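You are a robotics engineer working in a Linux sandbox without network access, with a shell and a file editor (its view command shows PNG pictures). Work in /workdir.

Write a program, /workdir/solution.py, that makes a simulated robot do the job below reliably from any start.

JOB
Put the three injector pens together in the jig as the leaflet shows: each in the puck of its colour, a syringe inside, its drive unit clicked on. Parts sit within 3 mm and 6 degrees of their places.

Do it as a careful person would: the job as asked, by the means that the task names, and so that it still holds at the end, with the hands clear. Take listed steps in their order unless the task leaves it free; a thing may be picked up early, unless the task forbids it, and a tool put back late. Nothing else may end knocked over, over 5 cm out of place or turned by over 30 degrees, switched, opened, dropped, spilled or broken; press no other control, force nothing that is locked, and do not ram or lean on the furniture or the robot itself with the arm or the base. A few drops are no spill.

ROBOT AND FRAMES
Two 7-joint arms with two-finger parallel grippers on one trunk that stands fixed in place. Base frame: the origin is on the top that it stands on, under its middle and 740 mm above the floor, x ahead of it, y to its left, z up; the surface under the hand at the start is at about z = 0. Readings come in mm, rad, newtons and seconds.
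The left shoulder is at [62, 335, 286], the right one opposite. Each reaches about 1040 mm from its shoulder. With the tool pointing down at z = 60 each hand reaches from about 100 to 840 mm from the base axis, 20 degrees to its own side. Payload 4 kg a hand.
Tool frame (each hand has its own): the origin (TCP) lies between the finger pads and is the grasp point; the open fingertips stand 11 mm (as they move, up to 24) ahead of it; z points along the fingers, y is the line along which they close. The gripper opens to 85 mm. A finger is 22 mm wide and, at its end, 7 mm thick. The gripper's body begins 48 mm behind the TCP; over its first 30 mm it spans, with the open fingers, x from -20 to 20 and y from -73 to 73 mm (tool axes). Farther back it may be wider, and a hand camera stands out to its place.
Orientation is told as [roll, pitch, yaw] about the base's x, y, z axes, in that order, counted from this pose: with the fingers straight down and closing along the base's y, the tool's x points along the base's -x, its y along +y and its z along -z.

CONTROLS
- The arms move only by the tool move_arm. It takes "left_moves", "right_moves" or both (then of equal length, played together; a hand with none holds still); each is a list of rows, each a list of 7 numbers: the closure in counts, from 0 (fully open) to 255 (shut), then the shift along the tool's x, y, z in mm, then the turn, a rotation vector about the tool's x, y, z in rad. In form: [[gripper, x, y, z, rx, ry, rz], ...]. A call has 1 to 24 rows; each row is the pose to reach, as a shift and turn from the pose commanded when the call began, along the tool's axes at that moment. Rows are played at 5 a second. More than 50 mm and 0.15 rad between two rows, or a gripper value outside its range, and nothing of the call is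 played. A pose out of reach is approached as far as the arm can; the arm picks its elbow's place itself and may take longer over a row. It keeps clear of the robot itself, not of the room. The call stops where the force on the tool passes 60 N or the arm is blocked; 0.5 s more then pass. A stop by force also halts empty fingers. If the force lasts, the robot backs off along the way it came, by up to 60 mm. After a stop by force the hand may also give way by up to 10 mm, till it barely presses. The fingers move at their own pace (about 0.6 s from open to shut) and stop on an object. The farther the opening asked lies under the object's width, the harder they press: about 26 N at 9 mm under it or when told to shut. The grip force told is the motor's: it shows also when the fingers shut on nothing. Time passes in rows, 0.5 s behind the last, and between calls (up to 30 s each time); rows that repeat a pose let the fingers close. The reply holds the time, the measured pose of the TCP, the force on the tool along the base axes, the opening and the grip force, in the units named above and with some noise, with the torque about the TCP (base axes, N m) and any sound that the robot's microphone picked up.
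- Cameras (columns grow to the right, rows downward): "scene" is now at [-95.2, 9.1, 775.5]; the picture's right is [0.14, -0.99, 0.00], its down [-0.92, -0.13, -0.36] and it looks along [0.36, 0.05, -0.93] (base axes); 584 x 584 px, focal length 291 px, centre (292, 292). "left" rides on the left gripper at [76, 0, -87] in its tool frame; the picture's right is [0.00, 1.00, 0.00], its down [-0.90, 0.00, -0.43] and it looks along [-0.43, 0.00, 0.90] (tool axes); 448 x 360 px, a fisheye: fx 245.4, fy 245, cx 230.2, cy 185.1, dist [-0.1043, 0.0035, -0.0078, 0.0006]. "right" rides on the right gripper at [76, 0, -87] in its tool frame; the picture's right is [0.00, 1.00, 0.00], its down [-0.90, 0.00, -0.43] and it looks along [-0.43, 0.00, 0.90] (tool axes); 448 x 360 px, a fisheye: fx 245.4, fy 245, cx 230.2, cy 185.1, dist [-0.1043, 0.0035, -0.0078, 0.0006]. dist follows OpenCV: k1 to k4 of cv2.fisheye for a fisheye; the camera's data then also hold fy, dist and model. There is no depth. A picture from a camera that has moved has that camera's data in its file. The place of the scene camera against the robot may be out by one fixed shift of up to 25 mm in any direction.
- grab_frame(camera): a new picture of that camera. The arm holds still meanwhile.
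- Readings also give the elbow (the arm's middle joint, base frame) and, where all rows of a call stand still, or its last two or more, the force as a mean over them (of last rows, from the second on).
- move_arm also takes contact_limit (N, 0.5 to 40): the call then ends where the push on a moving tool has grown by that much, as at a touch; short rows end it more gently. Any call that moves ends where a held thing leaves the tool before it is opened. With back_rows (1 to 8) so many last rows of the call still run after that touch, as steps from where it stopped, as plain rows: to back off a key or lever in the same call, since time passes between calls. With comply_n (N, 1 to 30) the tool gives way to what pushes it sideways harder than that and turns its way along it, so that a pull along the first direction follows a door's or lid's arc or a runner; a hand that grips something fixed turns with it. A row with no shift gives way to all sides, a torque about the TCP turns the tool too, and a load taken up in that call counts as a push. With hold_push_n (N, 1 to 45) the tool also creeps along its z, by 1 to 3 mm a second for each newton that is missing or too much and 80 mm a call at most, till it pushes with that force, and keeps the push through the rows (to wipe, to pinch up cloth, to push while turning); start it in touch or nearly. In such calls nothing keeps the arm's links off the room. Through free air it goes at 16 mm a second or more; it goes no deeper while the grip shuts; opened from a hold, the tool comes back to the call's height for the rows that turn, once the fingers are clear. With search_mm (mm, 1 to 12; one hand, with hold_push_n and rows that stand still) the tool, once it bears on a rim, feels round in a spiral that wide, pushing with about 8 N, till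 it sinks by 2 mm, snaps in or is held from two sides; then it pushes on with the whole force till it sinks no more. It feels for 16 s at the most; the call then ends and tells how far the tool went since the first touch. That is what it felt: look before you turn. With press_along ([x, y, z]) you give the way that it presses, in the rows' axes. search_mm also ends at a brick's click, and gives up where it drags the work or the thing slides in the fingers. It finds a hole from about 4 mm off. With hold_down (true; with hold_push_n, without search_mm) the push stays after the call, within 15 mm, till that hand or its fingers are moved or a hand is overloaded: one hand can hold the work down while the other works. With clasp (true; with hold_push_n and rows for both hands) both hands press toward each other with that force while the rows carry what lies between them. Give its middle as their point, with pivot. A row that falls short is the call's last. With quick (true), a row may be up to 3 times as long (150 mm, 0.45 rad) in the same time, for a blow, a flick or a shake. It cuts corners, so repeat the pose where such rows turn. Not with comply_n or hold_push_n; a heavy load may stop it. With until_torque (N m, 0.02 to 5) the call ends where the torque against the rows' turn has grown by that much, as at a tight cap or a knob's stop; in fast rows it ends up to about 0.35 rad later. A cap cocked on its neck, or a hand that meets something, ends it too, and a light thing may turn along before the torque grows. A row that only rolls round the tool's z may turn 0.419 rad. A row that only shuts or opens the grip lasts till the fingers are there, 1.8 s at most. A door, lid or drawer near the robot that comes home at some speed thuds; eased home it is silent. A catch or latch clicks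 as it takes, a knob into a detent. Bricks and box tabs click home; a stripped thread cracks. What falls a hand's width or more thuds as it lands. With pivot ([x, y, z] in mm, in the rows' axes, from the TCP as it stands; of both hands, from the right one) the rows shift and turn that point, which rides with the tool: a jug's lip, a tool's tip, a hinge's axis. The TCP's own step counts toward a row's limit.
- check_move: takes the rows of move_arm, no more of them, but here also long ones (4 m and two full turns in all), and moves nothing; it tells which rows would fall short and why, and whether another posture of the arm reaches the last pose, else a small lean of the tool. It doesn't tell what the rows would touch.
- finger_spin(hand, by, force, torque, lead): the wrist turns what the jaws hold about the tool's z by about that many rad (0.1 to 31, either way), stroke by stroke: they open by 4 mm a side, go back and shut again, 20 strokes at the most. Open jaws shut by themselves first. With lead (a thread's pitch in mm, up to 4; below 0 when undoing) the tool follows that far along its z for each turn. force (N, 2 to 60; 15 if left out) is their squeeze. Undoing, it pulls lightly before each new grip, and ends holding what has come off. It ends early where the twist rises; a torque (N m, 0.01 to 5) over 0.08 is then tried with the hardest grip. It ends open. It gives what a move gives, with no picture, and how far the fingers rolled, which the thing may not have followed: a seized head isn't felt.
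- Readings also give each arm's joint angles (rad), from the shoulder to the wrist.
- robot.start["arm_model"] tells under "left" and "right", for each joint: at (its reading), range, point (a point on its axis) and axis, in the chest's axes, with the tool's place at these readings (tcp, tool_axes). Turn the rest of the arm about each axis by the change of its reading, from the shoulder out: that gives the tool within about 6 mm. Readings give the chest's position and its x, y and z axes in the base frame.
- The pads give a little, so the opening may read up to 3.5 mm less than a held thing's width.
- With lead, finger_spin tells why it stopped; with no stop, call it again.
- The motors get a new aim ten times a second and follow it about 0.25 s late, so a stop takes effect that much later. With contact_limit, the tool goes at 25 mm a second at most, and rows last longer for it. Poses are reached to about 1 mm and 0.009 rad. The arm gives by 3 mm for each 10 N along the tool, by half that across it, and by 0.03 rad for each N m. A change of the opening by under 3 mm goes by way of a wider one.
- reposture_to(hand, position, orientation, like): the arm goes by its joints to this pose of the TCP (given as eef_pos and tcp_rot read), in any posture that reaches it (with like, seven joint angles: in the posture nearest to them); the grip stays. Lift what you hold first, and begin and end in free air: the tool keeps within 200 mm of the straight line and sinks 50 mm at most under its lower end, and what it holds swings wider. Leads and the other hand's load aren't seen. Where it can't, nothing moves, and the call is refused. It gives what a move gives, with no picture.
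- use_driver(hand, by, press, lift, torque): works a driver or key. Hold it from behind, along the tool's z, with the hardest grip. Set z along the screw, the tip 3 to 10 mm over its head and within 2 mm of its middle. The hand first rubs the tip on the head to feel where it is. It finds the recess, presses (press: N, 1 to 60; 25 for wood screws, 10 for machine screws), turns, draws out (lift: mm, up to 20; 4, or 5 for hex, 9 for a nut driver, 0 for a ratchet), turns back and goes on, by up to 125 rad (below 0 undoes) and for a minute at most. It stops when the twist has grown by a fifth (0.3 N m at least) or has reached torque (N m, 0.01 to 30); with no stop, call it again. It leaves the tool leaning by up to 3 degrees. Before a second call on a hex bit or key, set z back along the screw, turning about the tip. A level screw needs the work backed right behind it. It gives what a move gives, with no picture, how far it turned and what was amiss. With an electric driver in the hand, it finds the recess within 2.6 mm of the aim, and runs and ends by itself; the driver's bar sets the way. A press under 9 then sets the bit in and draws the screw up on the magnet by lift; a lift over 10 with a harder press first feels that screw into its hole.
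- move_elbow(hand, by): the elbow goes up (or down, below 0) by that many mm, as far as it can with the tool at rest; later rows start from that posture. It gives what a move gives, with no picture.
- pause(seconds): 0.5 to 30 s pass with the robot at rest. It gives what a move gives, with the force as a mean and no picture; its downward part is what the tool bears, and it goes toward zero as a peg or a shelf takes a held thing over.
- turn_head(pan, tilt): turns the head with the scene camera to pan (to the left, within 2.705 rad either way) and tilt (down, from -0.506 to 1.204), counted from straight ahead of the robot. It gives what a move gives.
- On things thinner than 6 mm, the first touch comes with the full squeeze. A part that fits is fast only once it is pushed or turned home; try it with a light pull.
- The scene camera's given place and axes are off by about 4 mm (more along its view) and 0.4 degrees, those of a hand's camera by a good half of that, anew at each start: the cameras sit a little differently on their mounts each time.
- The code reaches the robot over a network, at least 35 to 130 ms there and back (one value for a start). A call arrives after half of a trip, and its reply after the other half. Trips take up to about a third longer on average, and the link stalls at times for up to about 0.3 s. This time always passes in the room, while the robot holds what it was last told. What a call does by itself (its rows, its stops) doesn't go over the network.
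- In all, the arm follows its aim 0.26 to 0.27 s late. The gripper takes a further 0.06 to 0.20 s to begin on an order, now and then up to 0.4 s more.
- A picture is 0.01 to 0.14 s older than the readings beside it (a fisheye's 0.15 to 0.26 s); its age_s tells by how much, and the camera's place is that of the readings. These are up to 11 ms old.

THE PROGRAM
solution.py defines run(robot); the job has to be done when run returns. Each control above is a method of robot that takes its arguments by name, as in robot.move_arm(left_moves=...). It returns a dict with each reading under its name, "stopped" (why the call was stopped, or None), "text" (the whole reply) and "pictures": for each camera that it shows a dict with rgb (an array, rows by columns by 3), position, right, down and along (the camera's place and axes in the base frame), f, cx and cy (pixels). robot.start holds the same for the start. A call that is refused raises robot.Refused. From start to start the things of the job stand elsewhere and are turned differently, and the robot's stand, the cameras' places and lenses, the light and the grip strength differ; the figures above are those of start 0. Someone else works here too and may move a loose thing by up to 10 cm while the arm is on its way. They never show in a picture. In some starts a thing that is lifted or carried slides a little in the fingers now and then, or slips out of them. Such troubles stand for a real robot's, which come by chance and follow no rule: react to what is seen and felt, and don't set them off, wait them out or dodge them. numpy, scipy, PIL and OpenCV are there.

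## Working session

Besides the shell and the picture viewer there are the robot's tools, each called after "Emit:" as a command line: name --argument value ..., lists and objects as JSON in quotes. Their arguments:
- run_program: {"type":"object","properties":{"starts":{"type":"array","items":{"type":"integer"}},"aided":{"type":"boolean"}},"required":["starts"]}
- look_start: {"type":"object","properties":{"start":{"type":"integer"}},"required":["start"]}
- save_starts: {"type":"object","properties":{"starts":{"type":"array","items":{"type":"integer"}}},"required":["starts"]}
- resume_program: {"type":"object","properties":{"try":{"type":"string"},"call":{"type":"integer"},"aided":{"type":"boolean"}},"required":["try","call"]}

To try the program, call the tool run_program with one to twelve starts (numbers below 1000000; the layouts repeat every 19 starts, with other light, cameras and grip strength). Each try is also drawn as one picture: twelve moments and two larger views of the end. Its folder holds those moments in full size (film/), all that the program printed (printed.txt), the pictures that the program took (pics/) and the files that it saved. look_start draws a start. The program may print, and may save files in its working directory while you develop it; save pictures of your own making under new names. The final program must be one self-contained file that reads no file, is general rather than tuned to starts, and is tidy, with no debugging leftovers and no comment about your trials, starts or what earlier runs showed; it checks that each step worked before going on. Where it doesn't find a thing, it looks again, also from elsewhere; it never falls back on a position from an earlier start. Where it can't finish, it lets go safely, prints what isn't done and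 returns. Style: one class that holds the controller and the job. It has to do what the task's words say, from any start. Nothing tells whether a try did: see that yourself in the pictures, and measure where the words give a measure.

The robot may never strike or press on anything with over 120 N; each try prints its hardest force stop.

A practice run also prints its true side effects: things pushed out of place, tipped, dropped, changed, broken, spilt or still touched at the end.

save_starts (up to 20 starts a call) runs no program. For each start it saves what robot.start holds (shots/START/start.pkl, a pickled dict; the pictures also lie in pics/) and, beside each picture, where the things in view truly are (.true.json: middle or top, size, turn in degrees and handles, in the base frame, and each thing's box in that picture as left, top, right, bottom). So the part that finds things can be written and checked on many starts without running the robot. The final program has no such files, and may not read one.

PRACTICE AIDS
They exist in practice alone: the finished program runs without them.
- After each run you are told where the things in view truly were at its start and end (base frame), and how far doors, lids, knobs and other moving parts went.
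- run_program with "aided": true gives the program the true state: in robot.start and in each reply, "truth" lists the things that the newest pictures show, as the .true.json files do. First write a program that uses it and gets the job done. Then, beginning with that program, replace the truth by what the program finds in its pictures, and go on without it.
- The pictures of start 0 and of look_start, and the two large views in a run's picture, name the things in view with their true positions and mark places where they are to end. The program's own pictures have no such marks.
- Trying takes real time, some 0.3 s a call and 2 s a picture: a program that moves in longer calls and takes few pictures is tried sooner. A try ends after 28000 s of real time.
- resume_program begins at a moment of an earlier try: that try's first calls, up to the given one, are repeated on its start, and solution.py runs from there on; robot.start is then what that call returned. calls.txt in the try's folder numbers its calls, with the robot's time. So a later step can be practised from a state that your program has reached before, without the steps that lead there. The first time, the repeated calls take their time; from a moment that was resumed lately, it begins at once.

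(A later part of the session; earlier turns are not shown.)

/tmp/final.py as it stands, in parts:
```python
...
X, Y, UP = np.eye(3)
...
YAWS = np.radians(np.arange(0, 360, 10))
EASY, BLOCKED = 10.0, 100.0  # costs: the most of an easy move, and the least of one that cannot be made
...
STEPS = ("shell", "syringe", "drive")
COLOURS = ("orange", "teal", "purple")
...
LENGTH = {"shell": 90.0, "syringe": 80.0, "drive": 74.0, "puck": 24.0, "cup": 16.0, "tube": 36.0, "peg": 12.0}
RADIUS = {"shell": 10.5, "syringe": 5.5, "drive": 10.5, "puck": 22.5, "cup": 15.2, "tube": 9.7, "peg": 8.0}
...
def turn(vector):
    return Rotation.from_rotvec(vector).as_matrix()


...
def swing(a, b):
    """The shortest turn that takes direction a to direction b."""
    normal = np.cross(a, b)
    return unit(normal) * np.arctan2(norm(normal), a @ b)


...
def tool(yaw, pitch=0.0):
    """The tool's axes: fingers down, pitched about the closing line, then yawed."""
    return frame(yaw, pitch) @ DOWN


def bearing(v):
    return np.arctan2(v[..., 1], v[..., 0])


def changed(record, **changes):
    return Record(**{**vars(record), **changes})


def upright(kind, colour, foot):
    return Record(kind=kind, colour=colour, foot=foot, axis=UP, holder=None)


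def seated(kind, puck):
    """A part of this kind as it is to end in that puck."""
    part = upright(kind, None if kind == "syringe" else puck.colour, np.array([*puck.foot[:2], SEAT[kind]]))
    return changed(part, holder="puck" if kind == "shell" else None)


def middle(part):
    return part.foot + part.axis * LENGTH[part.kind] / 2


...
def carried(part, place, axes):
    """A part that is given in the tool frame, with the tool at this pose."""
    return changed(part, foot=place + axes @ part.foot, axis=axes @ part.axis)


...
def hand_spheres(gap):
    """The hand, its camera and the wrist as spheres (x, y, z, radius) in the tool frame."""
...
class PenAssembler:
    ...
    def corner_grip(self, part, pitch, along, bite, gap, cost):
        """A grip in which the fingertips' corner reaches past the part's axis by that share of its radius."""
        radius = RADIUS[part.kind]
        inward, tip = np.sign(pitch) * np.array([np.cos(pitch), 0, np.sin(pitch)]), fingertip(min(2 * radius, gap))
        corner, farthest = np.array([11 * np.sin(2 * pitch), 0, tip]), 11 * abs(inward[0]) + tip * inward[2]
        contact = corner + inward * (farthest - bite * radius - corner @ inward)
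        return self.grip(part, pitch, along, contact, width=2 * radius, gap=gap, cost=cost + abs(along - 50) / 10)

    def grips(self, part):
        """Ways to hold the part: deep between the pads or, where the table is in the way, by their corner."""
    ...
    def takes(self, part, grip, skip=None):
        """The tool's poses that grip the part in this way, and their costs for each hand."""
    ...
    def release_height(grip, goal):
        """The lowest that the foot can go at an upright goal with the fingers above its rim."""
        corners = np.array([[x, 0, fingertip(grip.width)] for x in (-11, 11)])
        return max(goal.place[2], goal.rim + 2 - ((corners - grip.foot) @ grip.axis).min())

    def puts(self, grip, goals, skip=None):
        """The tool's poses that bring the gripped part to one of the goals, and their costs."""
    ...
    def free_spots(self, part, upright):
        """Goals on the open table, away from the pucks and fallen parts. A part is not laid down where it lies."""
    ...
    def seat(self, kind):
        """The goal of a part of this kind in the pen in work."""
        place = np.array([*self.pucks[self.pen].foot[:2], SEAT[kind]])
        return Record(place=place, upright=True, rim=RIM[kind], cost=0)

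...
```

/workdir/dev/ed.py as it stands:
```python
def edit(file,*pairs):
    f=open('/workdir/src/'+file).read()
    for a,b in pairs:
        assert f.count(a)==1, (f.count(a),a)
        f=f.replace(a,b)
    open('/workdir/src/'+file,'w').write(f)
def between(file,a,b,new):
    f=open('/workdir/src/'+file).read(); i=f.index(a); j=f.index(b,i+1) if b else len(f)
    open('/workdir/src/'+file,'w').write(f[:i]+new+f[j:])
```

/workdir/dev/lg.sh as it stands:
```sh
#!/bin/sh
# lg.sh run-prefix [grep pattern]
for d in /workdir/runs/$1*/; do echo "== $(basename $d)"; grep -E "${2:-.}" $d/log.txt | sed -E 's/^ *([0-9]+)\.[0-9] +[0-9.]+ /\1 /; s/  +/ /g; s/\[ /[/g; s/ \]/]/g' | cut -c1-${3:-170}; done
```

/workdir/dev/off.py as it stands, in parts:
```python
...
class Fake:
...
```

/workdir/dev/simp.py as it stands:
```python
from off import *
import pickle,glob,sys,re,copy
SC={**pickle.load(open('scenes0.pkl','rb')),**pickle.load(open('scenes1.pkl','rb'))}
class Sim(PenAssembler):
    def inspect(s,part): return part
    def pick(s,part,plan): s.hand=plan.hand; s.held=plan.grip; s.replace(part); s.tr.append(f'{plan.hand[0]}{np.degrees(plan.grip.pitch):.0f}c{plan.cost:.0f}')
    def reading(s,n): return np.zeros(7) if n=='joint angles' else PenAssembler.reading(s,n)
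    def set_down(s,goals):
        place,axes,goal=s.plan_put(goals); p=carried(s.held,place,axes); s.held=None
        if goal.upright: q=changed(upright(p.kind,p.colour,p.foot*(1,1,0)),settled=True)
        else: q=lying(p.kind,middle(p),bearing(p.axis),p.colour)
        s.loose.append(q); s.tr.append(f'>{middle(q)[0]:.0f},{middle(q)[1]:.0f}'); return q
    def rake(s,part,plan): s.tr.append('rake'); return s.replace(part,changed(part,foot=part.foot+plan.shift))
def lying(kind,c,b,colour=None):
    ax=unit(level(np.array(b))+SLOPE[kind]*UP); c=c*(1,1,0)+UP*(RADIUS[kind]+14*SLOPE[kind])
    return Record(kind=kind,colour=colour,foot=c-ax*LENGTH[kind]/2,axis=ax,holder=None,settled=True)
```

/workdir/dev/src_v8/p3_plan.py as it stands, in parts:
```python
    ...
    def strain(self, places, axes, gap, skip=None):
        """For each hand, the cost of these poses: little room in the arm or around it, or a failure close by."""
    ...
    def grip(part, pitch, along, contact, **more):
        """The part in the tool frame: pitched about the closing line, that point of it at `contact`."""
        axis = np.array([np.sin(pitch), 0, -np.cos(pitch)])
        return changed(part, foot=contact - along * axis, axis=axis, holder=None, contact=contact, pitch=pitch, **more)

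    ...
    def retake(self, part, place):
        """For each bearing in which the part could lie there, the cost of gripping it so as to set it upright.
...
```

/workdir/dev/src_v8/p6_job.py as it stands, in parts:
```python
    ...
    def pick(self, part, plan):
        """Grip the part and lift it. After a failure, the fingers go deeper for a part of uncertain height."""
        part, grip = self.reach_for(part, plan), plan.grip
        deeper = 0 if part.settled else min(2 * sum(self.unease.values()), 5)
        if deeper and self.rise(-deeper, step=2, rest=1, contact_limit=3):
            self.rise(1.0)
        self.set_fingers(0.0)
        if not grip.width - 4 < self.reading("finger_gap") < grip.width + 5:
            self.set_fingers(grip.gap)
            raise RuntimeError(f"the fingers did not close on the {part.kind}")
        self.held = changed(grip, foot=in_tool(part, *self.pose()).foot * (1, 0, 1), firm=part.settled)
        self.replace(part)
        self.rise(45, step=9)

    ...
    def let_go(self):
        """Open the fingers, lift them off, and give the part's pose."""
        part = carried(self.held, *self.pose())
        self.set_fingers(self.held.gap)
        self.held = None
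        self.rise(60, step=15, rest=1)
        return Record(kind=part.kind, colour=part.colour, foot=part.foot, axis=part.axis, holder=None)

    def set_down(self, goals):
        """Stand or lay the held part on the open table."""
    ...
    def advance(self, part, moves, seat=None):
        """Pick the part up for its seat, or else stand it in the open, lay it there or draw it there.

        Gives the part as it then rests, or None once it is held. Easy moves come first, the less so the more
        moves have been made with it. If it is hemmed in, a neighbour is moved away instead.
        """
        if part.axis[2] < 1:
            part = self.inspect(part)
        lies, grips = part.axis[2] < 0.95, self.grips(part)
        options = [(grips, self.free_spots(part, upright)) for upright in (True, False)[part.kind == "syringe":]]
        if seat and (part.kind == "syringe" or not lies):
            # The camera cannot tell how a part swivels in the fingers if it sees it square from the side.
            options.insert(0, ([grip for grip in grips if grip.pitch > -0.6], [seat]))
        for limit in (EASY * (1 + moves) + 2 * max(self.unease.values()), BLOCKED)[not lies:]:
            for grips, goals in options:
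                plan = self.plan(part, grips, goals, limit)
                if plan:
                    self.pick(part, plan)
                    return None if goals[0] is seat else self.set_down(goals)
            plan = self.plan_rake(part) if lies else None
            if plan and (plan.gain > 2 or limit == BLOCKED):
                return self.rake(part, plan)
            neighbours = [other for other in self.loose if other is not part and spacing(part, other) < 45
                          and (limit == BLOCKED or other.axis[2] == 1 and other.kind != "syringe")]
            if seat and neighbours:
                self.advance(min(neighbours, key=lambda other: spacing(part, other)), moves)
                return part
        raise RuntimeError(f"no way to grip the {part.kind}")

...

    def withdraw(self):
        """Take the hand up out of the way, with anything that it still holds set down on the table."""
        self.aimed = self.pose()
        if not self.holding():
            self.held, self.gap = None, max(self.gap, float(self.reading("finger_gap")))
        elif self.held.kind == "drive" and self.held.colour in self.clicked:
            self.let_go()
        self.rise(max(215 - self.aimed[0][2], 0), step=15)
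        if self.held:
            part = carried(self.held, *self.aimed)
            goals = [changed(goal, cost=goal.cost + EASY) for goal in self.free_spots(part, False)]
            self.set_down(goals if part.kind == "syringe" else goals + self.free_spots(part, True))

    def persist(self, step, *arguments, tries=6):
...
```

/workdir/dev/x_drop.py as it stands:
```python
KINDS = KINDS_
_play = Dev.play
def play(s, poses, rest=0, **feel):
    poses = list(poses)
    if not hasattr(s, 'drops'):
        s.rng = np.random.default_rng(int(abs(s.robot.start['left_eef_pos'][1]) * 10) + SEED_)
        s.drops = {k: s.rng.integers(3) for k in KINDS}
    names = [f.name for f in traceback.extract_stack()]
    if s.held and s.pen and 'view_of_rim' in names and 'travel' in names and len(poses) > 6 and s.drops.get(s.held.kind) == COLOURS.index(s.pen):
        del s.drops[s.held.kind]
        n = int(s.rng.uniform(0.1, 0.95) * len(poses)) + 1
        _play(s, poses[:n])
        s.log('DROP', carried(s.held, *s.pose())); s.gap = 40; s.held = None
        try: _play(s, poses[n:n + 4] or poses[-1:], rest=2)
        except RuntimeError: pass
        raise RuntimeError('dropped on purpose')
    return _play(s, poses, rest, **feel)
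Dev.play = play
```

```bash
cd /workdir && for s in 222 226 233; do dev/lg.sh 033_start$s . 230 | grep -v find_parts | awk '/DROP/{f=1} f' | head -16; echo; done
```

```text
293 l DROP <sy [133.3 168.8 165.6] ax(0.00 -0.00 1.00) s0.43>
294 l >> heard: thud
294 l MISHAP fit ('syringe',) orange RuntimeError('dropped on purpose') ['fit', 'line_up', 'view_of_rim', 'travel', 'travel', 'play']
346 l neck open True
346 l neck open True
378 l posture [-0.1 0.3 0.8 1.6 -0.2 1.3 -0.6] [380. 590. 295.]
400 r neck open True
400 r SURVEY #42-55 leaflet [372.5 -92.5] 0 wall 572.5 slabs [220.5 -101.2]-90 [185. 152.5]172 [250. -330.]1 fitted 3
400 r sy 0.47 ok | sy 0.46 ok | tdr 0.45 ok | pdr 0.44 ok | odr 0.42 ok | sy 0.34 [129. 89. 18.] err[-0.3 0.5 1.7] tilt 104/103 |
430 r inspect #57 <sy [128.7 88.5 17.7] ax(0.09 -0.96 -0.25) s0.34> <sy [128.7 88.7 17.2] ax(0.09 -0.95 -0.31) s0.32> err[-0.3 0.7 1.2] tilt 108/103
430 r PICK <sy [128.7 88.7 17.2] ax(0.09 -0.95 -0.31) s0.32> right gap 25 cost 7.5 pitch -110 contact [5.9 0. 20.9] s 36 lean 2
446 r measure #58 <sy [128.7 88.7 18.] ax(0.08 -0.95 -0.29) s0.32> d [0.4 0.3 0.1] err[-0.3 0.7 2.] tilt 107/103
450 r measure #59 <sy [128.7 89.1 18.2] ax(0.08 -0.96 -0.27) s0.33> d [0.1 0.6 -0.4] err[-0.3 1.1 2.2] tilt 106/103
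456 r MISHAP fit ('syringe',) orange RuntimeError('no way to put the syringe down') ['fit', 'fetch', 'advance', 'w', 'set_down', 'plan_put']
514 r MISHAP finish () purple RuntimeError('no way to put the syringe down') ['finish', 'withdraw', 'w', 'set_down', 'plan_put']
515 r MISHAP finish () purple RuntimeError('no way to put the syringe down') ['finish', 'withdraw', 'w', 'set_down', 'plan_put']

295 r DROP <sy [335. 175.7 178.3] ax(0.00 0.00 1.00) s0.41>
297 r >> heard: thud
297 r MISHAP fit ('syringe',) teal RuntimeError('dropped on purpose') ['fit', 'line_up', 'view_of_rim', 'travel', 'travel', 'play']
344 r neck open True
344 r neck open True
389 r neck open True
389 r SURVEY #43-56 leaflet [482.5 -82.5] 2 wall 675.0 slabs [321.6 0.1]-90 [295. 282.5]166 [350. -230.]-1 fitted 4
389 r sy 0.48 ok | tdr 0.42 ok | odr 0.36 ok | pdr 0.36 ok | sy 0.28 [326. 134. 23.] err[-1.7 -3.4 1.] tilt 119/61 |
414 r inspect #58 <sy [326.3 133.6 23.] ax(0.46 0.75 -0.48) s0.28> <sy [328.8 137.4 20.8] ax(-0.46 -0.73 0.51) s0.38> err[0.8 0.4 -1.2] tilt 59/61
414 r PICK <sy [328.8 137.4 20.8] ax(-0.46 -0.73 0.51) s0.38> left gap 25 cost 8.7 pitch 52 contact [7.8 0. 20.5] s 50 lean 7
432 r posture [-0.2 0.3 0.7 1.6 -0.2 1.3 -0.7] [380. -590. 295.]
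441 l measure #59 <sy [328.8 137.5 21.] ax(-0.45 -0.73 0.51) s0.38> d [-0.1 0. 0.2] err[0.8 0.5 -1.] tilt 59/61
445 l measure #60 <sy [329.1 137.6 21.5] ax(-0.46 -0.73 0.50) s0.39> d [0.6 0.3 0.9] err[1.1 0.6 -0.5] tilt 60/61
449 l MISHAP fit ('syringe',) teal RuntimeError('no way to put the syringe down') ['fit', 'line_up', 'plan_put']
507 l MISHAP finish () orange RuntimeError('no way to put the syringe down') ['finish', 'withdraw', 'w', 'set_down', 'plan_put']
508 l MISHAP finish () orange RuntimeError('no way to put the syringe down') ['finish', 'withdraw', 'w', 'set_down', 'plan_put']

326 r DROP <sy [174.7 241.2 166.1] ax(-0.00 -0.00 1.00) s0.40>
327 r MISHAP fit ('syringe',) orange RuntimeError('dropped on purpose') ['fit', 'line_up', 'view_of_rim', 'travel', 'travel', 'play']
371 r neck open True
371 r neck open True
411 r neck open True
411 r SURVEY #37-50 leaflet [385. 0.] 0 wall 575.0 slabs [219.4 -1.2]-90 [235. 240.]7 [220. -195.]-1 fitted 3
411 r odr 0.47 ok | sy 0.47 ok | sy 0.46 ok | pdr 0.44 ok | tdr 0.43 ok | sy 0.31 [202. 153. 18.] err[-0.9 0.3 1.3] tilt 91/89 |
443 r inspect #52 <sy [202.1 153.3 18.3] ax(0.16 -0.99 -0.01) s0.31> <sy [201.9 153.7 17.7] ax(0.15 -0.99 0.02) s0.29> err[-1.1 0.7 0.7] tilt 89/89
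443 r PICK <sy [201.9 153.7 17.7] ax(0.15 -0.99 0.02) s0.29> right gap 25 cost 7.4 pitch -90 contact [-0. 0. 19.4] s 62 lean 1
459 r measure #53 <sy [201.9 153.7 17.8] ax(0.15 -0.99 0.02) s0.30> d [0.3 0. 0.3] err[-1.1 0.7 0.8] tilt 89/89
463 r measure #54 <sy [202.1 152.8 18.4] ax(0.15 -0.99 -0.02) s0.31> d [0.2 -1. 2.1] err[-0.9 -0.2 1.4] tilt 91/89
470 r MISHAP fit ('syringe',) orange RuntimeError('no way to put the syringe down') ['fit', 'fetch', 'advance', 'w', 'set_down', 'plan_put']
529 r MISHAP finish () purple RuntimeError('no way to put the syringe down') ['finish', 'withdraw', 'w', 'set_down', 'plan_put']
531 r MISHAP finish () purple RuntimeError('no way to put the syringe down') ['finish', 'withdraw', 'w', 'set_down', 'plan_put']
532 r MISHAP finish () purple RuntimeError('no way to put the syringe down') ['finish', 'withdraw', 'w', 'set_down', 'plan_put']
532 r END 3
```

```bash
cd /workdir && sed -n '/def release_height/,/def plan_rake/p;/def plan_put/,/def viewpoints/p' src/p3_plan.py; head -c 300 solution.py; diff -r src dev/src_v8 && echo same
```

```text
    def release_height(grip, goal):
        """The lowest that the foot can go at an upright goal with the fingers above its rim."""
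        corners = np.array([[x, 0, fingertip(grip.width)] for x in (-11, 11)])
        return max(goal.place[2], goal.rim + 2 - ((corners - grip.foot) @ grip.axis).min())

    def puts(self, grip, goals, skip=None):
        """The tool's poses that bring the gripped part to one of the goals, and their costs."""
        places, axes, extra = [], [], []
        for goal in goals:
            cost = goal.cost
            if goal.upright:
                turns = tool(YAWS) @ turn(swing(grip.axis, -UP))
                height = self.release_height(grip, goal)
                places.append([*goal.place[:2], height] - turns @ grip.foot)
            else:
                turns = tool(YAWS, np.clip(grip.pitch - np.copysign(np.pi / 2, grip.pitch), -0.9, 0.9))
                rise = abs(turns[0, 2] @ grip.axis)
                height = rise * LENGTH[grip.kind] / 2 + np.sqrt(1 - rise ** 2) * (RADIUS[grip.kind] + 1)
                places.append(goal.place + UP * height - turns @ middle(grip))
                cost = cost + np.interp(bearing(turns @ grip.axis), YAWS, goal.retake, period=2 * np.pi)
            axes.append(turns)
            unfit = (turns[:, 2, 2] > -0.5) | (height > goal.place[2] + 48)
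            extra.append(cost + BLOCKED * unfit + 6 * np.maximum(turns[:, 2, 2] + 0.75, 0))
        places, axes = np.concatenate(places), np.concatenate(axes)
        costs = self.strain(places, axes, grip.gap, skip)
        return places, axes, {hand: cost + np.concatenate(extra) for hand, cost in costs.items()}

    def retake(self, part, place):
        """For each bearing in which the part could lie there, the cost of gripping it so as to set it upright.

        A syringe cannot stand, so the hand that grips it must also reach its seat in that grip.
        """
        costs, seats = [], [self.seat(part.kind)] if part.kind == "syringe" else []
        for pitch in np.radians((42, 52 if seats else -52)):
            grip = self.corner_grip(part, pitch, 50, 0.6, 2 * RADIUS[part.kind] + 14, 0)
            axes = tool(YAWS + np.pi * (pitch > 0), pitch - np.copysign(np.pi / 2, pitch))
            places = place + UP * (RADIUS[part.kind] + 1) - axes @ middle(grip)
            onward = self.puts(grip, seats, part)[2] if seats else dict.fromkeys(SIDE, 0)
            costs += [cost + np.min(onward[hand]) for hand, cost in self.strain(places, axes, grip.gap, part).items()]
        return np.minimum(np.min(costs, axis=0), 2 * EASY)

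    def plan(self, part, grips, goals=(), limit=BLOCKED):
        """The easiest of these grips that can take the part to one of the goals, or None if all cost too much."""
        best = Record(cost=limit)
        for grip in sorted(grips, key=lambda grip: grip.cost):
            takes = self.takes(part, grip) if grip.cost < best.cost else None
            if not takes or grip.cost + min(cost.min() for cost in takes[2].values()) > best.cost:
                continue
            put_costs = self.puts(grip, goals, part)[2] if goals else dict.fromkeys(SIDE, 0)
            for hand, costs in takes[2].items():
                roll = joints(hand, *takes[:2])[0][:, 6]
                costs = costs + grip.cost + np.min(put_costs[hand]) + 0.1 * abs(roll)
                costs += self.unease[hand] + (hand != self.hand)
                index = costs.argmin()
                if costs[index] < best.cost:
                    best = Record(cost=costs[index], hand=hand, grip=grip, place=takes[0][index], axes=takes[1][index])
        return best if best.cost < limit else None

    def plan_rake(self, part):
    def plan_put(self, goals):
        """The easiest pose of the working hand that has the held part at one of the goals, and that goal."""
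        places, axes, costs = self.puts(self.held, goals)
        roll = joints(self.hand, places, axes)[0][:, 6]
        index = (costs[self.hand] + 0.2 * abs(roll - self.reading("joint angles")[6])).argmin()
        if costs[self.hand][index] >= BLOCKED:
            raise RuntimeError(f"no way to put the {self.held.kind} down")
        return places[index], axes[index], goals[index // len(YAWS)]

    def free_spots(self, part, upright):
        """Goals on the open table, away from the pucks and fallen parts. A part is not laid down where it lies."""
        places = TABLE[76:400:6, 56:180:6].reshape(-1, 3)
        axes = np.broadcast_to(np.eye(3), (len(places), 3, 3))
        flat = np.c_[40 * level(YAWS[::3]) + 6 * UP, [5.0] * 12]
        bare = self.clearance(places, axes, flat, part) > 0
        space = self.clearance(places, axes, np.array([[0, 0, 100, 50.0]]), part)
        from_jig = np.min([norm((places - puck.foot)[:, :2]) for puck in self.pucks.values()], axis=0)
        costs = 20 * ~bare + np.maximum(45 - space, 0) / 8 + np.maximum(120 - from_jig, 0) / 10
        costs += (norm(places - (300, 0, 0)) + norm(places - part.foot)) / 300
        costs += sum(self.unease.values()) * self.random.random(len(places))
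        costs += 20 * (not upright) * (norm(places - middle(part)) < 70)
        fallen = [other for other in self.loose if other is not part and other.axis[2] < 1]
        costs += sum(8 * (norm(places - middle(other)) < 110) for other in fallen)
        costs -= costs.min()
        goals = []
        for _ in range(10):
            place, cost = places[costs.argmin()], costs.min()
            retake = None if upright else self.retake(part, place)
            goals.append(Record(place=place, upright=upright, rim=0, cost=cost, retake=retake))
            costs[norm(places - place) < 90] = np.inf
        return goals

    def viewpoints(self, hand, target, distances):
"""Assemble three injector pens in their jig with a two-armed robot.

The hand cameras survey the table, and outline models of the parts are fitted to their pictures.
The leaflet's order is followed: all shells, all syringes, all drive units. Each part is measured
again before it is gripped and befosame
```

```bash
cd /workdir/dev && cat > n23.py <<'P'
from simp import *
for lay in (13,17,5):
    sc=SC[lay]; r=Fake(); r.start=sc['state']; j=Sim(r)
    for k in ('leaflet','wall','slabs','holders','pucks','loose'): setattr(j,k,copy.deepcopy(sc[k]))
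    j.loose=[p for p in j.loose if p.kind!='shell']; j.fitted={('shell',c):seated('shell',j.pucks[c]) for c in COLOURS}; j.pen='teal'; j.hand='left'; j.unease['left']=1
    p=lying('syringe',np.array([200,150.,0]),1.); goals=j.free_spots(p,False)
    for pitch,along in ((-110,36),(52,50),(-90,62),(42,50),(52,62)):
        g=j.corner_grip(p,np.radians(pitch),along,0.88,25,0); s=f'{lay} pitch {pitch:4}'
        for d in (0,2,5):
            h=changed(g,foot=g.foot-d*UP)
            s+=f" | deeper {d}: table {j.puts(h,goals)[2]['left'].min():5.1f} seat {j.puts(h,[j.seat('syringe')])[2]['left'].min():5.1f} h{j.release_height(h,j.seat('syringe')):.0f}"
        print(s)
P
python n23.py
```

```text
13 pitch -110 | deeper 0: table   3.3 seat 323.4 h70 | deeper 2: table   8.6 seat 323.3 h69 | deeper 5: table 113.9 seat 323.2 h68
13 pitch   52 | deeper 0: table   2.3 seat   2.9 h69 | deeper 2: table   5.6 seat 103.0 h70 | deeper 5: table 112.3 seat 102.8 h72
13 pitch  -90 | deeper 0: table   4.6 seat 210.6 h51 | deeper 2: table 110.4 seat 211.0 h51 | deeper 5: table 115.4 seat 211.3 h51
13 pitch   42 | deeper 0: table   4.6 seat   1.5 h67 | deeper 2: table   5.0 seat   1.5 h68 | deeper 5: table 112.5 seat 101.3 h70
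13 pitch   52 | deeper 0: table   2.7 seat   3.0 h57 | deeper 2: table   5.7 seat   3.0 h58 | deeper 5: table 112.4 seat   3.3 h60
17 pitch -110 | deeper 0: table   3.9 seat 322.8 h70 | deeper 2: table   9.4 seat 322.8 h69 | deeper 5: table 114.3 seat 323.0 h68
17 pitch   52 | deeper 0: table   3.4 seat   3.5 h69 | deeper 2: table   6.8 seat 103.4 h70 | deeper 5: table 113.8 seat 103.5 h72
17 pitch  -90 | deeper 0: table   3.8 seat 107.3 h51 | deeper 2: table 109.8 seat 107.8 h51 | deeper 5: table 114.6 seat 108.2 h51
17 pitch   42 | deeper 0: table   6.1 seat   2.0 h67 | deeper 2: table   6.5 seat   1.8 h68 | deeper 5: table 113.5 seat 101.8 h70
17 pitch   52 | deeper 0: table   3.4 seat   3.6 h57 | deeper 2: table   6.5 seat   3.6 h58 | deeper 5: table 113.3 seat   3.5 h60
5 pitch -110 | deeper 0: table   5.0 seat 322.2 h70 | deeper 2: table  10.5 seat 322.1 h69 | deeper 5: table 115.6 seat 322.1 h68
5 pitch   52 | deeper 0: table   4.4 seat 104.4 h69 | deeper 2: table   7.5 seat 204.4 h70 | deeper 5: table 114.2 seat 204.4 h72
5 pitch  -90 | deeper 0: table   5.4 seat 213.8 h51 | deeper 2: table 111.9 seat 213.9 h51 | deeper 5: table 116.5 seat 213.7 h51
5 pitch   42 | deeper 0: table   6.3 seat   2.8 h67 | deeper 2: table   6.7 seat   2.8 h68 | deeper 5: table 114.1 seat 102.6 h70
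5 pitch   52 | deeper 0: table   4.5 seat 104.6 h57 | deeper 2: table   7.8 seat 104.5 h58 | deeper 5: table 114.1 seat 104.5 h60
```

```bash
cd /workdir && cat > /tmp/e.py <<'P'
import sys; sys.path.insert(0,'/workdir/dev')
from ed import *
between('p3_plan.py','    def puts(','    def retake(','''    def puts(self, grip, goals, skip=None):
        """The tool's poses that bring the gripped part to one of the goals, and their costs.

        Where the fingers are in the way, the part has to be let go from a little higher, at a cost.
        """
        places, axes, extra, spheres = [], [], [], hand_spheres(grip.gap)
        for goal in goals:
            if goal.upright:
                turns = tool(YAWS) @ turn(swing(grip.axis, -UP))
                height = self.release_height(grip, goal)
                places.append([*goal.place[:2], height] - turns @ grip.foot)
                cost = max(height - goal.place[2] - 47, 0)
            else:
                turns = tool(YAWS, np.clip(grip.pitch - np.copysign(np.pi / 2, grip.pitch), -0.9, 0.9))
                rise = abs(turns[0, 2] @ grip.axis)
                resting = rise * LENGTH[grip.kind] / 2 + np.sqrt(1 - rise ** 2) * (RADIUS[grip.kind] + 1)
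                lowest = (spheres[:, :3] - middle(grip)) @ turns[0, 2] - spheres[:, 3] - 5 * (spheres[:, 3] > 4)
                height = max(resting, 1 - lowest.min())
                places.append(goal.place + UP * height - turns @ middle(grip))
                cost = height - resting + np.interp(bearing(turns @ grip.axis), YAWS, goal.retake, period=2 * np.pi)
            axes.append(turns)
            unfit = (turns[:, 2, 2] > -0.5) | (height > goal.place[2] + 57)
            extra.append(goal.cost + cost + BLOCKED * unfit + 6 * np.maximum(turns[:, 2, 2] + 0.75, 0))
        places, axes = np.concatenate(places), np.concatenate(axes)
        costs = self.strain(places, axes, grip.gap, skip)
        return places, axes, {hand: cost + np.concatenate(extra) for hand, cost in costs.items()}

''')
edit('p6_job.py',
("""            options.insert(0, ([grip for grip in grips if grip.pitch > -0.6], [seat]))
""","""            direct = [grip for grip in grips if grip.pitch > -0.6], [seat]
            lay_flat_first = lies and not part.settled and moves < 2
            options = [*options, direct] if lay_flat_first else [direct, *options]
"""),
("""        if self.held:
            part = carried(self.held, *self.aimed)
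            goals = [changed(goal, cost=goal.cost + EASY) for goal in self.free_spots(part, False)]
            self.set_down(goals if part.kind == "syringe" else goals + self.free_spots(part, True))
""","""        if self.held:
            self.put_aside()
"""),
("""    def withdraw(self):""",'''    def put_aside(self):
        """Set the held part down in the open. If no such place is within reach, lower it till it touches."""
        part = carried(self.held, *self.aimed)
        goals = [changed(goal, cost=goal.cost + EASY) for goal in self.free_spots(part, False)]
        if part.kind != "syringe":
            goals += self.free_spots(part, True)
        if self.puts(self.held, goals)[2][self.hand].min() < BLOCKED and self.unease[self.hand] < 30:
            self.set_down(goals)
        else:
            self.rise(-self.aimed[0][2], step=4, contact_limit=2)
            self.let_go()

    def withdraw(self):'''))
P
python /tmp/e.py; awk 'length>120 {print FILENAME": "FNR": "length": "$0}' src/*.py; cd dev; python n23.py
```

```text
13 pitch -110 | deeper 0: table   3.3 seat 324.1 h70 | deeper 2: table   4.6 seat 323.3 h69 | deeper 5: table   7.4 seat 323.2 h68
13 pitch   52 | deeper 0: table   2.3 seat   3.0 h69 | deeper 2: table   3.4 seat   4.3 h70 | deeper 5: table   5.9 seat   6.0 h72
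13 pitch  -90 | deeper 0: table   4.6 seat 210.6 h51 | deeper 2: table   5.5 seat 211.0 h51 | deeper 5: table   8.7 seat 211.3 h51
13 pitch   42 | deeper 0: table   4.6 seat   1.5 h67 | deeper 2: table   5.2 seat   1.5 h68 | deeper 5: table   7.4 seat   2.7 h70
13 pitch   52 | deeper 0: table   2.7 seat   3.0 h57 | deeper 2: table   3.5 seat   3.0 h58 | deeper 5: table   5.9 seat   3.3 h60
17 pitch -110 | deeper 0: table   4.0 seat 323.5 h70 | deeper 2: table   5.4 seat 322.8 h69 | deeper 5: table   7.8 seat 323.0 h68
17 pitch   52 | deeper 0: table   3.4 seat   3.5 h69 | deeper 2: table   4.6 seat   4.7 h70 | deeper 5: table   7.3 seat   6.7 h72
17 pitch  -90 | deeper 0: table   3.8 seat 107.3 h51 | deeper 2: table   4.8 seat 107.8 h51 | deeper 5: table   8.1 seat 108.2 h51
17 pitch   42 | deeper 0: table   6.1 seat   2.0 h67 | deeper 2: table   6.7 seat   1.8 h68 | deeper 5: table   8.4 seat   3.2 h70
17 pitch   52 | deeper 0: table   3.4 seat   3.6 h57 | deeper 2: table   4.3 seat   3.6 h58 | deeper 5: table   6.8 seat   3.5 h60
5 pitch -110 | deeper 0: table   5.0 seat 322.9 h70 | deeper 2: table   6.4 seat 322.1 h69 | deeper 5: table   9.1 seat 322.1 h68
5 pitch   52 | deeper 0: table   4.4 seat 104.5 h69 | deeper 2: table   5.2 seat 105.7 h70 | deeper 5: table   7.8 seat 107.6 h72
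5 pitch  -90 | deeper 0: table   5.4 seat 213.8 h51 | deeper 2: table   7.0 seat 213.9 h51 | deeper 5: table  10.0 seat 213.7 h51
5 pitch   42 | deeper 0: table   6.3 seat   2.8 h67 | deeper 2: table   6.9 seat   2.8 h68 | deeper 5: table   9.0 seat   4.0 h70
5 pitch   52 | deeper 0: table   4.5 seat 104.6 h57 | deeper 2: table   5.6 seat 104.5 h58 | deeper 5: table   7.6 seat 104.5 h60
```

```bash
cd /workdir && cat > /tmp/e.py <<'P'
import sys; sys.path.insert(0,'/workdir/dev')
from ed import *
between('p6_job.py','    def put_aside(','    def withdraw(','''    def put_aside(self):
        """Set the held part down in the open. If that keeps failing, lower it where it is till it touches."""
        self.held.put_asides += 1
        if self.held.put_asides > 3:
            self.rise(-self.aimed[0][2], step=4, contact_limit=2)
            self.let_go()
            return
        part = carried(self.held, *self.aimed)
        goals = [changed(goal, cost=goal.cost + EASY) for goal in self.free_spots(part, False)]
        self.set_down(goals if part.kind == "syringe" else goals + self.free_spots(part, True))

''')
edit('p6_job.py',("firm=part.settled)","firm=part.settled, put_asides=0)"))
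P
python /tmp/e.py; awk 'length>120 {print FILENAME": "FNR": "length": "$0}' src/*.py; cd dev
cat > n24.py <<'P'
# any actual grip (deeper, slid, swivelled) must have a way to be set down
from simp import *
rng=np.random.default_rng(int(sys.argv[1])); bad=0; n=0; worst=[]
for lay,sc in sorted(SC.items())[int(sys.argv[1])::2]:
  for rep in range(12):
    r=Fake(); r.start=sc['state']; j=Sim(r)
    for k in ('leaflet','wall','slabs','holders','pucks','loose'): setattr(j,k,copy.deepcopy(sc[k]))
    j.loose=[p for p in j.loose if p.kind!='shell']; j.fitted={('shell',c):seated('shell',j.pucks[c]) for c in COLOURS}
    j.pen=COLOURS[rng.integers(3)]; j.hand=('left','right')[rng.integers(2)]; j.unease[j.hand]=rng.uniform(1,8)
    kind=STEPS[rep%3]; c=np.array([rng.uniform(150,400),rng.uniform(-250,250),0.])
    p=lying(kind,c,1.,'teal') if rep%2 else changed(upright(kind,'teal',c),settled=True)
    G=[g for g in j.grips(p) if j.takes(p,g)]; g=G[rng.integers(len(G))]
    sw=rng.choice([0,rng.uniform(-.6,.6)]); T=turn(sw*Y)
    j.held=changed(g,foot=g.contact+T@(g.foot-g.contact)+rng.uniform(-15,15)*g.axis-rng.uniform(0,5)*UP,axis=T@g.axis)
    part=changed(p,foot=p.foot+200*UP)
    goals=[changed(goal,cost=goal.cost+EASY) for goal in j.free_spots(part,False)]+(j.free_spots(part,True) if kind!='syringe' else [])
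    m=j.puts(j.held,goals)[2][j.hand].min(); n+=1; worst.append(m)
    if m>=BLOCKED: print(lay,kind,j.hand,'pitch',np.degrees(g.pitch).round(),'sw',round(sw,2),c.round(),m)
print(n,np.sort(worst)[-8:])
P
export OMP_NUM_THREADS=1; python n24.py 0 & python n24.py 1; wait
```

```text
108 [29.3 30.4 32.6 33.3 33.8 36.  44.7 46.3]
4 syringe right pitch -30.0 sw -0.22 [ 274. -168.    0.] 119.67627830345545
6 syringe right pitch -30.0 sw -0.21 [ 375. -207.    0.] 118.98215298288831
16 syringe left pitch -30.0 sw -0.21 [151.  83.   0.] 120.98560627589417
120 [ 30.7  31.4  32.6  32.9  45.9 119.  119.7 121. ]
```

```bash
cd /workdir/dev && cat > n25.py <<'P'
from simp import *
sc=SC[0]; r=Fake(); r.start=sc['state']; j=Sim(r)
for kind in STEPS:
  for p in (upright(kind,'teal',0*UP),lying(kind,0*UP,0.)):
    seen=set()
    for g in j.grips(p):
        key=(round(np.degrees(g.pitch)),g.contact[0]==0 and g.contact[2]<8)
        if key in seen: continue
        seen.add(key); s=f'{kind} {"stand" if p.axis[2]==1 else "lie  "} {key[0]:4} {"deep" if key[1] else "corner"}'
        sp=hand_spheres(g.gap)
        for lim in (0.9,0.7,0.5):
            t=tool(0.,np.clip(g.pitch-np.copysign(np.pi/2,g.pitch),-lim,lim)); rise=abs(t[2]@g.axis)
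            rest=rise*LENGTH[kind]/2+np.sqrt(max(0,1-rise**2))*(RADIUS[kind]+1); low=(sp[:,:3]-middle(g))@t[2]-sp[:,3]-5*(sp[:,3]>4)
            s+=f' | lim {lim}: rest {rest:3.0f} drop {max(0,1-low.min()-rest):3.0f}'
        if kind!='drive': print(s)
P
python n25.py
```

```text
shell stand  -45 deep | lim 0.9: rest  12 drop   9 | lim 0.7: rest  15 drop   5 | lim 0.5: rest  24 drop   0
shell stand  -30 deep | lim 0.9: rest  18 drop   0 | lim 0.7: rest  26 drop   0 | lim 0.5: rest  33 drop   0
shell stand  -15 deep | lim 0.9: rest  28 drop   0 | lim 0.7: rest  35 drop   0 | lim 0.5: rest  40 drop   0
shell stand    0 deep | lim 0.9: rest  37 drop   0 | lim 0.7: rest  42 drop   0 | lim 0.5: rest  45 drop   0
shell stand   15 deep | lim 0.9: rest  28 drop   0 | lim 0.7: rest  35 drop   0 | lim 0.5: rest  40 drop   0
shell stand   30 deep | lim 0.9: rest  18 drop   6 | lim 0.7: rest  26 drop   0 | lim 0.5: rest  33 drop   0
shell stand   45 deep | lim 0.9: rest  12 drop   9 | lim 0.7: rest  15 drop   5 | lim 0.5: rest  24 drop   0
shell lie     42 deep | lim 0.9: rest  12 drop   8 | lim 0.7: rest  18 drop   1 | lim 0.5: rest  26 drop   0
shell lie    -42 deep | lim 0.9: rest  12 drop   8 | lim 0.7: rest  18 drop   1 | lim 0.5: rest  26 drop   0
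shell lie     52 deep | lim 0.9: rest  12 drop   9 | lim 0.7: rest  12 drop   9 | lim 0.5: rest  19 drop   0
shell lie    -52 deep | lim 0.9: rest  12 drop   9 | lim 0.7: rest  12 drop   9 | lim 0.5: rest  19 drop   0
shell lie     70 deep | lim 0.9: rest  12 drop   8 | lim 0.7: rest  12 drop   8 | lim 0.5: rest  12 drop   8
shell lie    -70 deep | lim 0.9: rest  12 drop   8 | lim 0.7: rest  12 drop   8 | lim 0.5: rest  12 drop   8
shell lie     90 deep | lim 0.9: rest  12 drop   5 | lim 0.7: rest  12 drop   5 | lim 0.5: rest  12 drop   5
shell lie    -90 deep | lim 0.9: rest  12 drop   5 | lim 0.7: rest  12 drop   5 | lim 0.5: rest  12 drop   5
shell lie    110 deep | lim 0.9: rest  12 drop   8 | lim 0.7: rest  12 drop   8 | lim 0.5: rest  12 drop   8
shell lie   -110 deep | lim 0.9: rest  12 drop   8 | lim 0.7: rest  12 drop   8 | lim 0.5: rest  12 drop   8
shell lie    130 deep | lim 0.9: rest  12 drop   9 | lim 0.7: rest  12 drop   9 | lim 0.5: rest  20 drop   3
shell lie   -130 deep | lim 0.9: rest  12 drop   9 | lim 0.7: rest  12 drop   9 | lim 0.5: rest  20 drop   3
shell lie     15 deep | lim 0.9: rest  28 drop   0 | lim 0.7: rest  35 drop   0 | lim 0.5: rest  40 drop   0
shell lie    -15 deep | lim 0.9: rest  28 drop   0 | lim 0.7: rest  35 drop   0 | lim 0.5: rest  40 drop   0
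shell lie     30 deep | lim 0.9: rest  18 drop   5 | lim 0.7: rest  26 drop   0 | lim 0.5: rest  33 drop   0
shell lie    -30 deep | lim 0.9: rest  18 drop   0 | lim 0.7: rest  26 drop   0 | lim 0.5: rest  33 drop   0
shell lie     42 corner | lim 0.9: rest  12 drop   0 | lim 0.7: rest  18 drop   0 | lim 0.5: rest  26 drop   0
shell lie    -42 corner | lim 0.9: rest  12 drop   0 | lim 0.7: rest  18 drop   0 | lim 0.5: rest  26 drop   0
shell lie     52 corner | lim 0.9: rest  12 drop   0 | lim 0.7: rest  12 drop   0 | lim 0.5: rest  19 drop   0
shell lie    -52 corner | lim 0.9: rest  12 drop   0 | lim 0.7: rest  12 drop   0 | lim 0.5: rest  19 drop   0
shell lie     70 corner | lim 0.9: rest  12 drop   0 | lim 0.7: rest  12 drop   0 | lim 0.5: rest  12 drop   0
shell lie    -70 corner | lim 0.9: rest  12 drop   0 | lim 0.7: rest  12 drop   0 | lim 0.5: rest  12 drop   0
shell lie     90 corner | lim 0.9: rest  12 drop   0 | lim 0.7: rest  12 drop   0 | lim 0.5: rest  12 drop   0
shell lie    -90 corner | lim 0.9: rest  12 drop   0 | lim 0.7: rest  12 drop   0 | lim 0.5: rest  12 drop   0
shell lie    110 corner | lim 0.9: rest  12 drop   0 | lim 0.7: rest  12 drop   0 | lim 0.5: rest  12 drop   0
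shell lie   -110 corner | lim 0.9: rest  12 drop   0 | lim 0.7: rest  12 drop   0 | lim 0.5: rest  12 drop   0
shell lie    130 corner | lim 0.9: rest  12 drop   0 | lim 0.7: rest  12 drop   0 | lim 0.5: rest  20 drop   0
shell lie   -130 corner | lim 0.9: rest  12 drop   0 | lim 0.7: rest  12 drop   0 | lim 0.5: rest  20 drop   0
syringe stand  -45 deep | lim 0.9: rest   6 drop  14 | lim 0.7: rest  10 drop   7 | lim 0.5: rest  17 drop   0
syringe stand  -30 deep | lim 0.9: rest  12 drop   1 | lim 0.7: rest  20 drop   0 | lim 0.5: rest  26 drop   0
syringe stand  -15 deep | lim 0.9: rest  22 drop   0 | lim 0.7: rest  28 drop   0 | lim 0.5: rest  33 drop   0
syringe stand    0 deep | lim 0.9: rest  30 drop   0 | lim 0.7: rest  35 drop   0 | lim 0.5: rest  38 drop   0
syringe stand   15 deep | lim 0.9: rest  22 drop   0 | lim 0.7: rest  28 drop   0 | lim 0.5: rest  33 drop   0
syringe stand   30 deep | lim 0.9: rest  12 drop   7 | lim 0.7: rest  20 drop   0 | lim 0.5: rest  26 drop   0
syringe stand   45 deep | lim 0.9: rest   6 drop  14 | lim 0.7: rest  10 drop   7 | lim 0.5: rest  17 drop   0
syringe lie     42 deep | lim 0.9: rest   7 drop  14 | lim 0.7: rest  12 drop   6 | lim 0.5: rest  19 drop   0
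syringe lie    -42 deep | lim 0.9: rest   7 drop  14 | lim 0.7: rest  12 drop   6 | lim 0.5: rest  19 drop   0
syringe lie     52 deep | lim 0.9: rest   6 drop  14 | lim 0.7: rest   6 drop  14 | lim 0.5: rest  13 drop   5
syringe lie    -52 deep | lim 0.9: rest   6 drop  14 | lim 0.7: rest   6 drop  14 | lim 0.5: rest  13 drop   5
syringe lie     70 deep | lim 0.9: rest   7 drop  14 | lim 0.7: rest   7 drop  14 | lim 0.5: rest   7 drop  14
syringe lie    -70 deep | lim 0.9: rest   7 drop  14 | lim 0.7: rest   7 drop  14 | lim 0.5: rest   7 drop  14
syringe lie     90 deep | lim 0.9: rest   7 drop  11 | lim 0.7: rest   7 drop  11 | lim 0.5: rest   7 drop  11
syringe lie    -90 deep | lim 0.9: rest   7 drop  11 | lim 0.7: rest   7 drop  11 | lim 0.5: rest   7 drop  11
syringe lie    110 deep | lim 0.9: rest   7 drop  14 | lim 0.7: rest   7 drop  14 | lim 0.5: rest   7 drop  14
syringe lie   -110 deep | lim 0.9: rest   7 drop  14 | lim 0.7: rest   7 drop  14 | lim 0.5: rest   7 drop  14
syringe lie    130 deep | lim 0.9: rest   7 drop  14 | lim 0.7: rest   7 drop  14 | lim 0.5: rest  14 drop  11
syringe lie   -130 deep | lim 0.9: rest   7 drop  14 | lim 0.7: rest   7 drop  14 | lim 0.5: rest  14 drop  11
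syringe lie     15 deep | lim 0.9: rest  22 drop   0 | lim 0.7: rest  28 drop   0 | lim 0.5: rest  33 drop   0
syringe lie    -15 deep | lim 0.9: rest  22 drop   0 | lim 0.7: rest  28 drop   0 | lim 0.5: rest  33 drop   0
syringe lie     30 deep | lim 0.9: rest  12 drop  10 | lim 0.7: rest  20 drop   0 | lim 0.5: rest  26 drop   0
syringe lie    -30 deep | lim 0.9: rest  12 drop   5 | lim 0.7: rest  20 drop   0 | lim 0.5: rest  26 drop   0
syringe lie     42 corner | lim 0.9: rest   7 drop   0 | lim 0.7: rest  12 drop   0 | lim 0.5: rest  19 drop   0
syringe lie    -42 corner | lim 0.9: rest   7 drop   0 | lim 0.7: rest  12 drop   0 | lim 0.5: rest  19 drop   0
syringe lie     52 corner | lim 0.9: rest   6 drop   0 | lim 0.7: rest   6 drop   0 | lim 0.5: rest  13 drop   0
syringe lie    -52 corner | lim 0.9: rest   6 drop   0 | lim 0.7: rest   6 drop   0 | lim 0.5: rest  13 drop   0
syringe lie     70 corner | lim 0.9: rest   7 drop   0 | lim 0.7: rest   7 drop   0 | lim 0.5: rest   7 drop   0
syringe lie    -70 corner | lim 0.9: rest   7 drop   0 | lim 0.7: rest   7 drop   0 | lim 0.5: rest   7 drop   0
syringe lie     90 corner | lim 0.9: rest   7 drop   0 | lim 0.7: rest   7 drop   0 | lim 0.5: rest   7 drop   0
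syringe lie    -90 corner | lim 0.9: rest   7 drop   0 | lim 0.7: rest   7 drop   0 | lim 0.5: rest   7 drop   0
syringe lie    110 corner | lim 0.9: rest   7 drop   0 | lim 0.7: rest   7 drop   0 | lim 0.5: rest   7 drop   0
syringe lie   -110 corner | lim 0.9: rest   7 drop   0 | lim 0.7: rest   7 drop   0 | lim 0.5: rest   7 drop   0
syringe lie    130 corner | lim 0.9: rest   7 drop   0 | lim 0.7: rest   7 drop   0 | lim 0.5: rest  14 drop   0
syringe lie   -130 corner | lim 0.9: rest   7 drop   0 | lim 0.7: rest   7 drop   0 | lim 0.5: rest  14 drop   0
```

```bash
cd /workdir && ls && wc -l src/* && cat build.sh && cat dev/mk.sh && cat dev/n24.py
```

```text
__pycache__
build.sh
dev
pics
runs
shots
solution.py
src
start0
  261 src/p0_head.py
   34 src/p1_camera.py
  171 src/p2_motion.py
  236 src/p3_plan.py
  244 src/p4_vision.py
  280 src/p5_find.py
  391 src/p6_job.py
 1617 total
#!/bin/sh
# build.sh [dev [extra.py]]
cd /workdir; cat src/p[0-6]_*.py > /tmp/final.py
if [ "$1" = dev ]; then python - "$2" <<'P'
import sys
w=open('/workdir/dev/wrap.py').read()
if sys.argv[1]: w=w.replace('#EXTRA',open('/workdir/dev/'+sys.argv[1]).read())
open('/workdir/solution.py','w').write(open('/tmp/final.py').read()+w)
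P
else cp /tmp/final.py solution.py; fi
python -m py_compile solution.py && wc -l /tmp/final.py
#!/bin/sh
# mk.sh "kinds" seed
cd /workdir; sed "s/KINDS_/$1/; s/SEED_/$2/" dev/x_drop.py > dev/x_tmp.py; ./build.sh dev x_tmp.py
# any actual grip (deeper, slid, swivelled) must have a way to be set down
from simp import *
rng=np.random.default_rng(int(sys.argv[1])); bad=0; n=0; worst=[]
for lay,sc in sorted(SC.items())[int(sys.argv[1])::2]:
  for rep in range(12):
    r=Fake(); r.start=sc['state']; j=Sim(r)
    for k in ('leaflet','wall','slabs','holders','pucks','loose'): setattr(j,k,copy.deepcopy(sc[k]))
    j.loose=[p for p in j.loose if p.kind!='shell']; j.fitted={('shell',c):seated('shell',j.pucks[c]) for c in COLOURS}
    j.pen=COLOURS[rng.integers(3)]; j.hand=('left','right')[rng.integers(2)]; j.unease[j.hand]=rng.uniform(1,8)
    kind=STEPS[rep%3]; c=np.array([rng.uniform(150,400),rng.uniform(-250,250),0.])
    p=lying(kind,c,1.,'teal') if rep%2 else changed(upright(kind,'teal',c),settled=True)
    G=[g for g in j.grips(p) if j.takes(p,g)]; g=G[rng.integers(len(G))]
    sw=rng.choice([0,rng.uniform(-.6,.6)]); T=turn(sw*Y)
    j.held=changed(g,foot=g.contact+T@(g.foot-g.contact)+rng.uniform(-15,15)*g.axis-rng.uniform(0,5)*UP,axis=T@g.axis)
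    part=changed(p,foot=p.foot+200*UP)
    goals=[changed(goal,cost=goal.cost+EASY) for goal in j.free_spots(part,False)]+(j.free_spots(part,True) if kind!='syringe' else [])
    m=j.puts(j.held,goals)[2][j.hand].min(); n+=1; worst.append(m)
    if m>=BLOCKED: print(lay,kind,j.hand,'pitch',np.degrees(g.pitch).round(),'sw',round(sw,2),c.round(),m)
print(n,np.sort(worst)[-8:])
```

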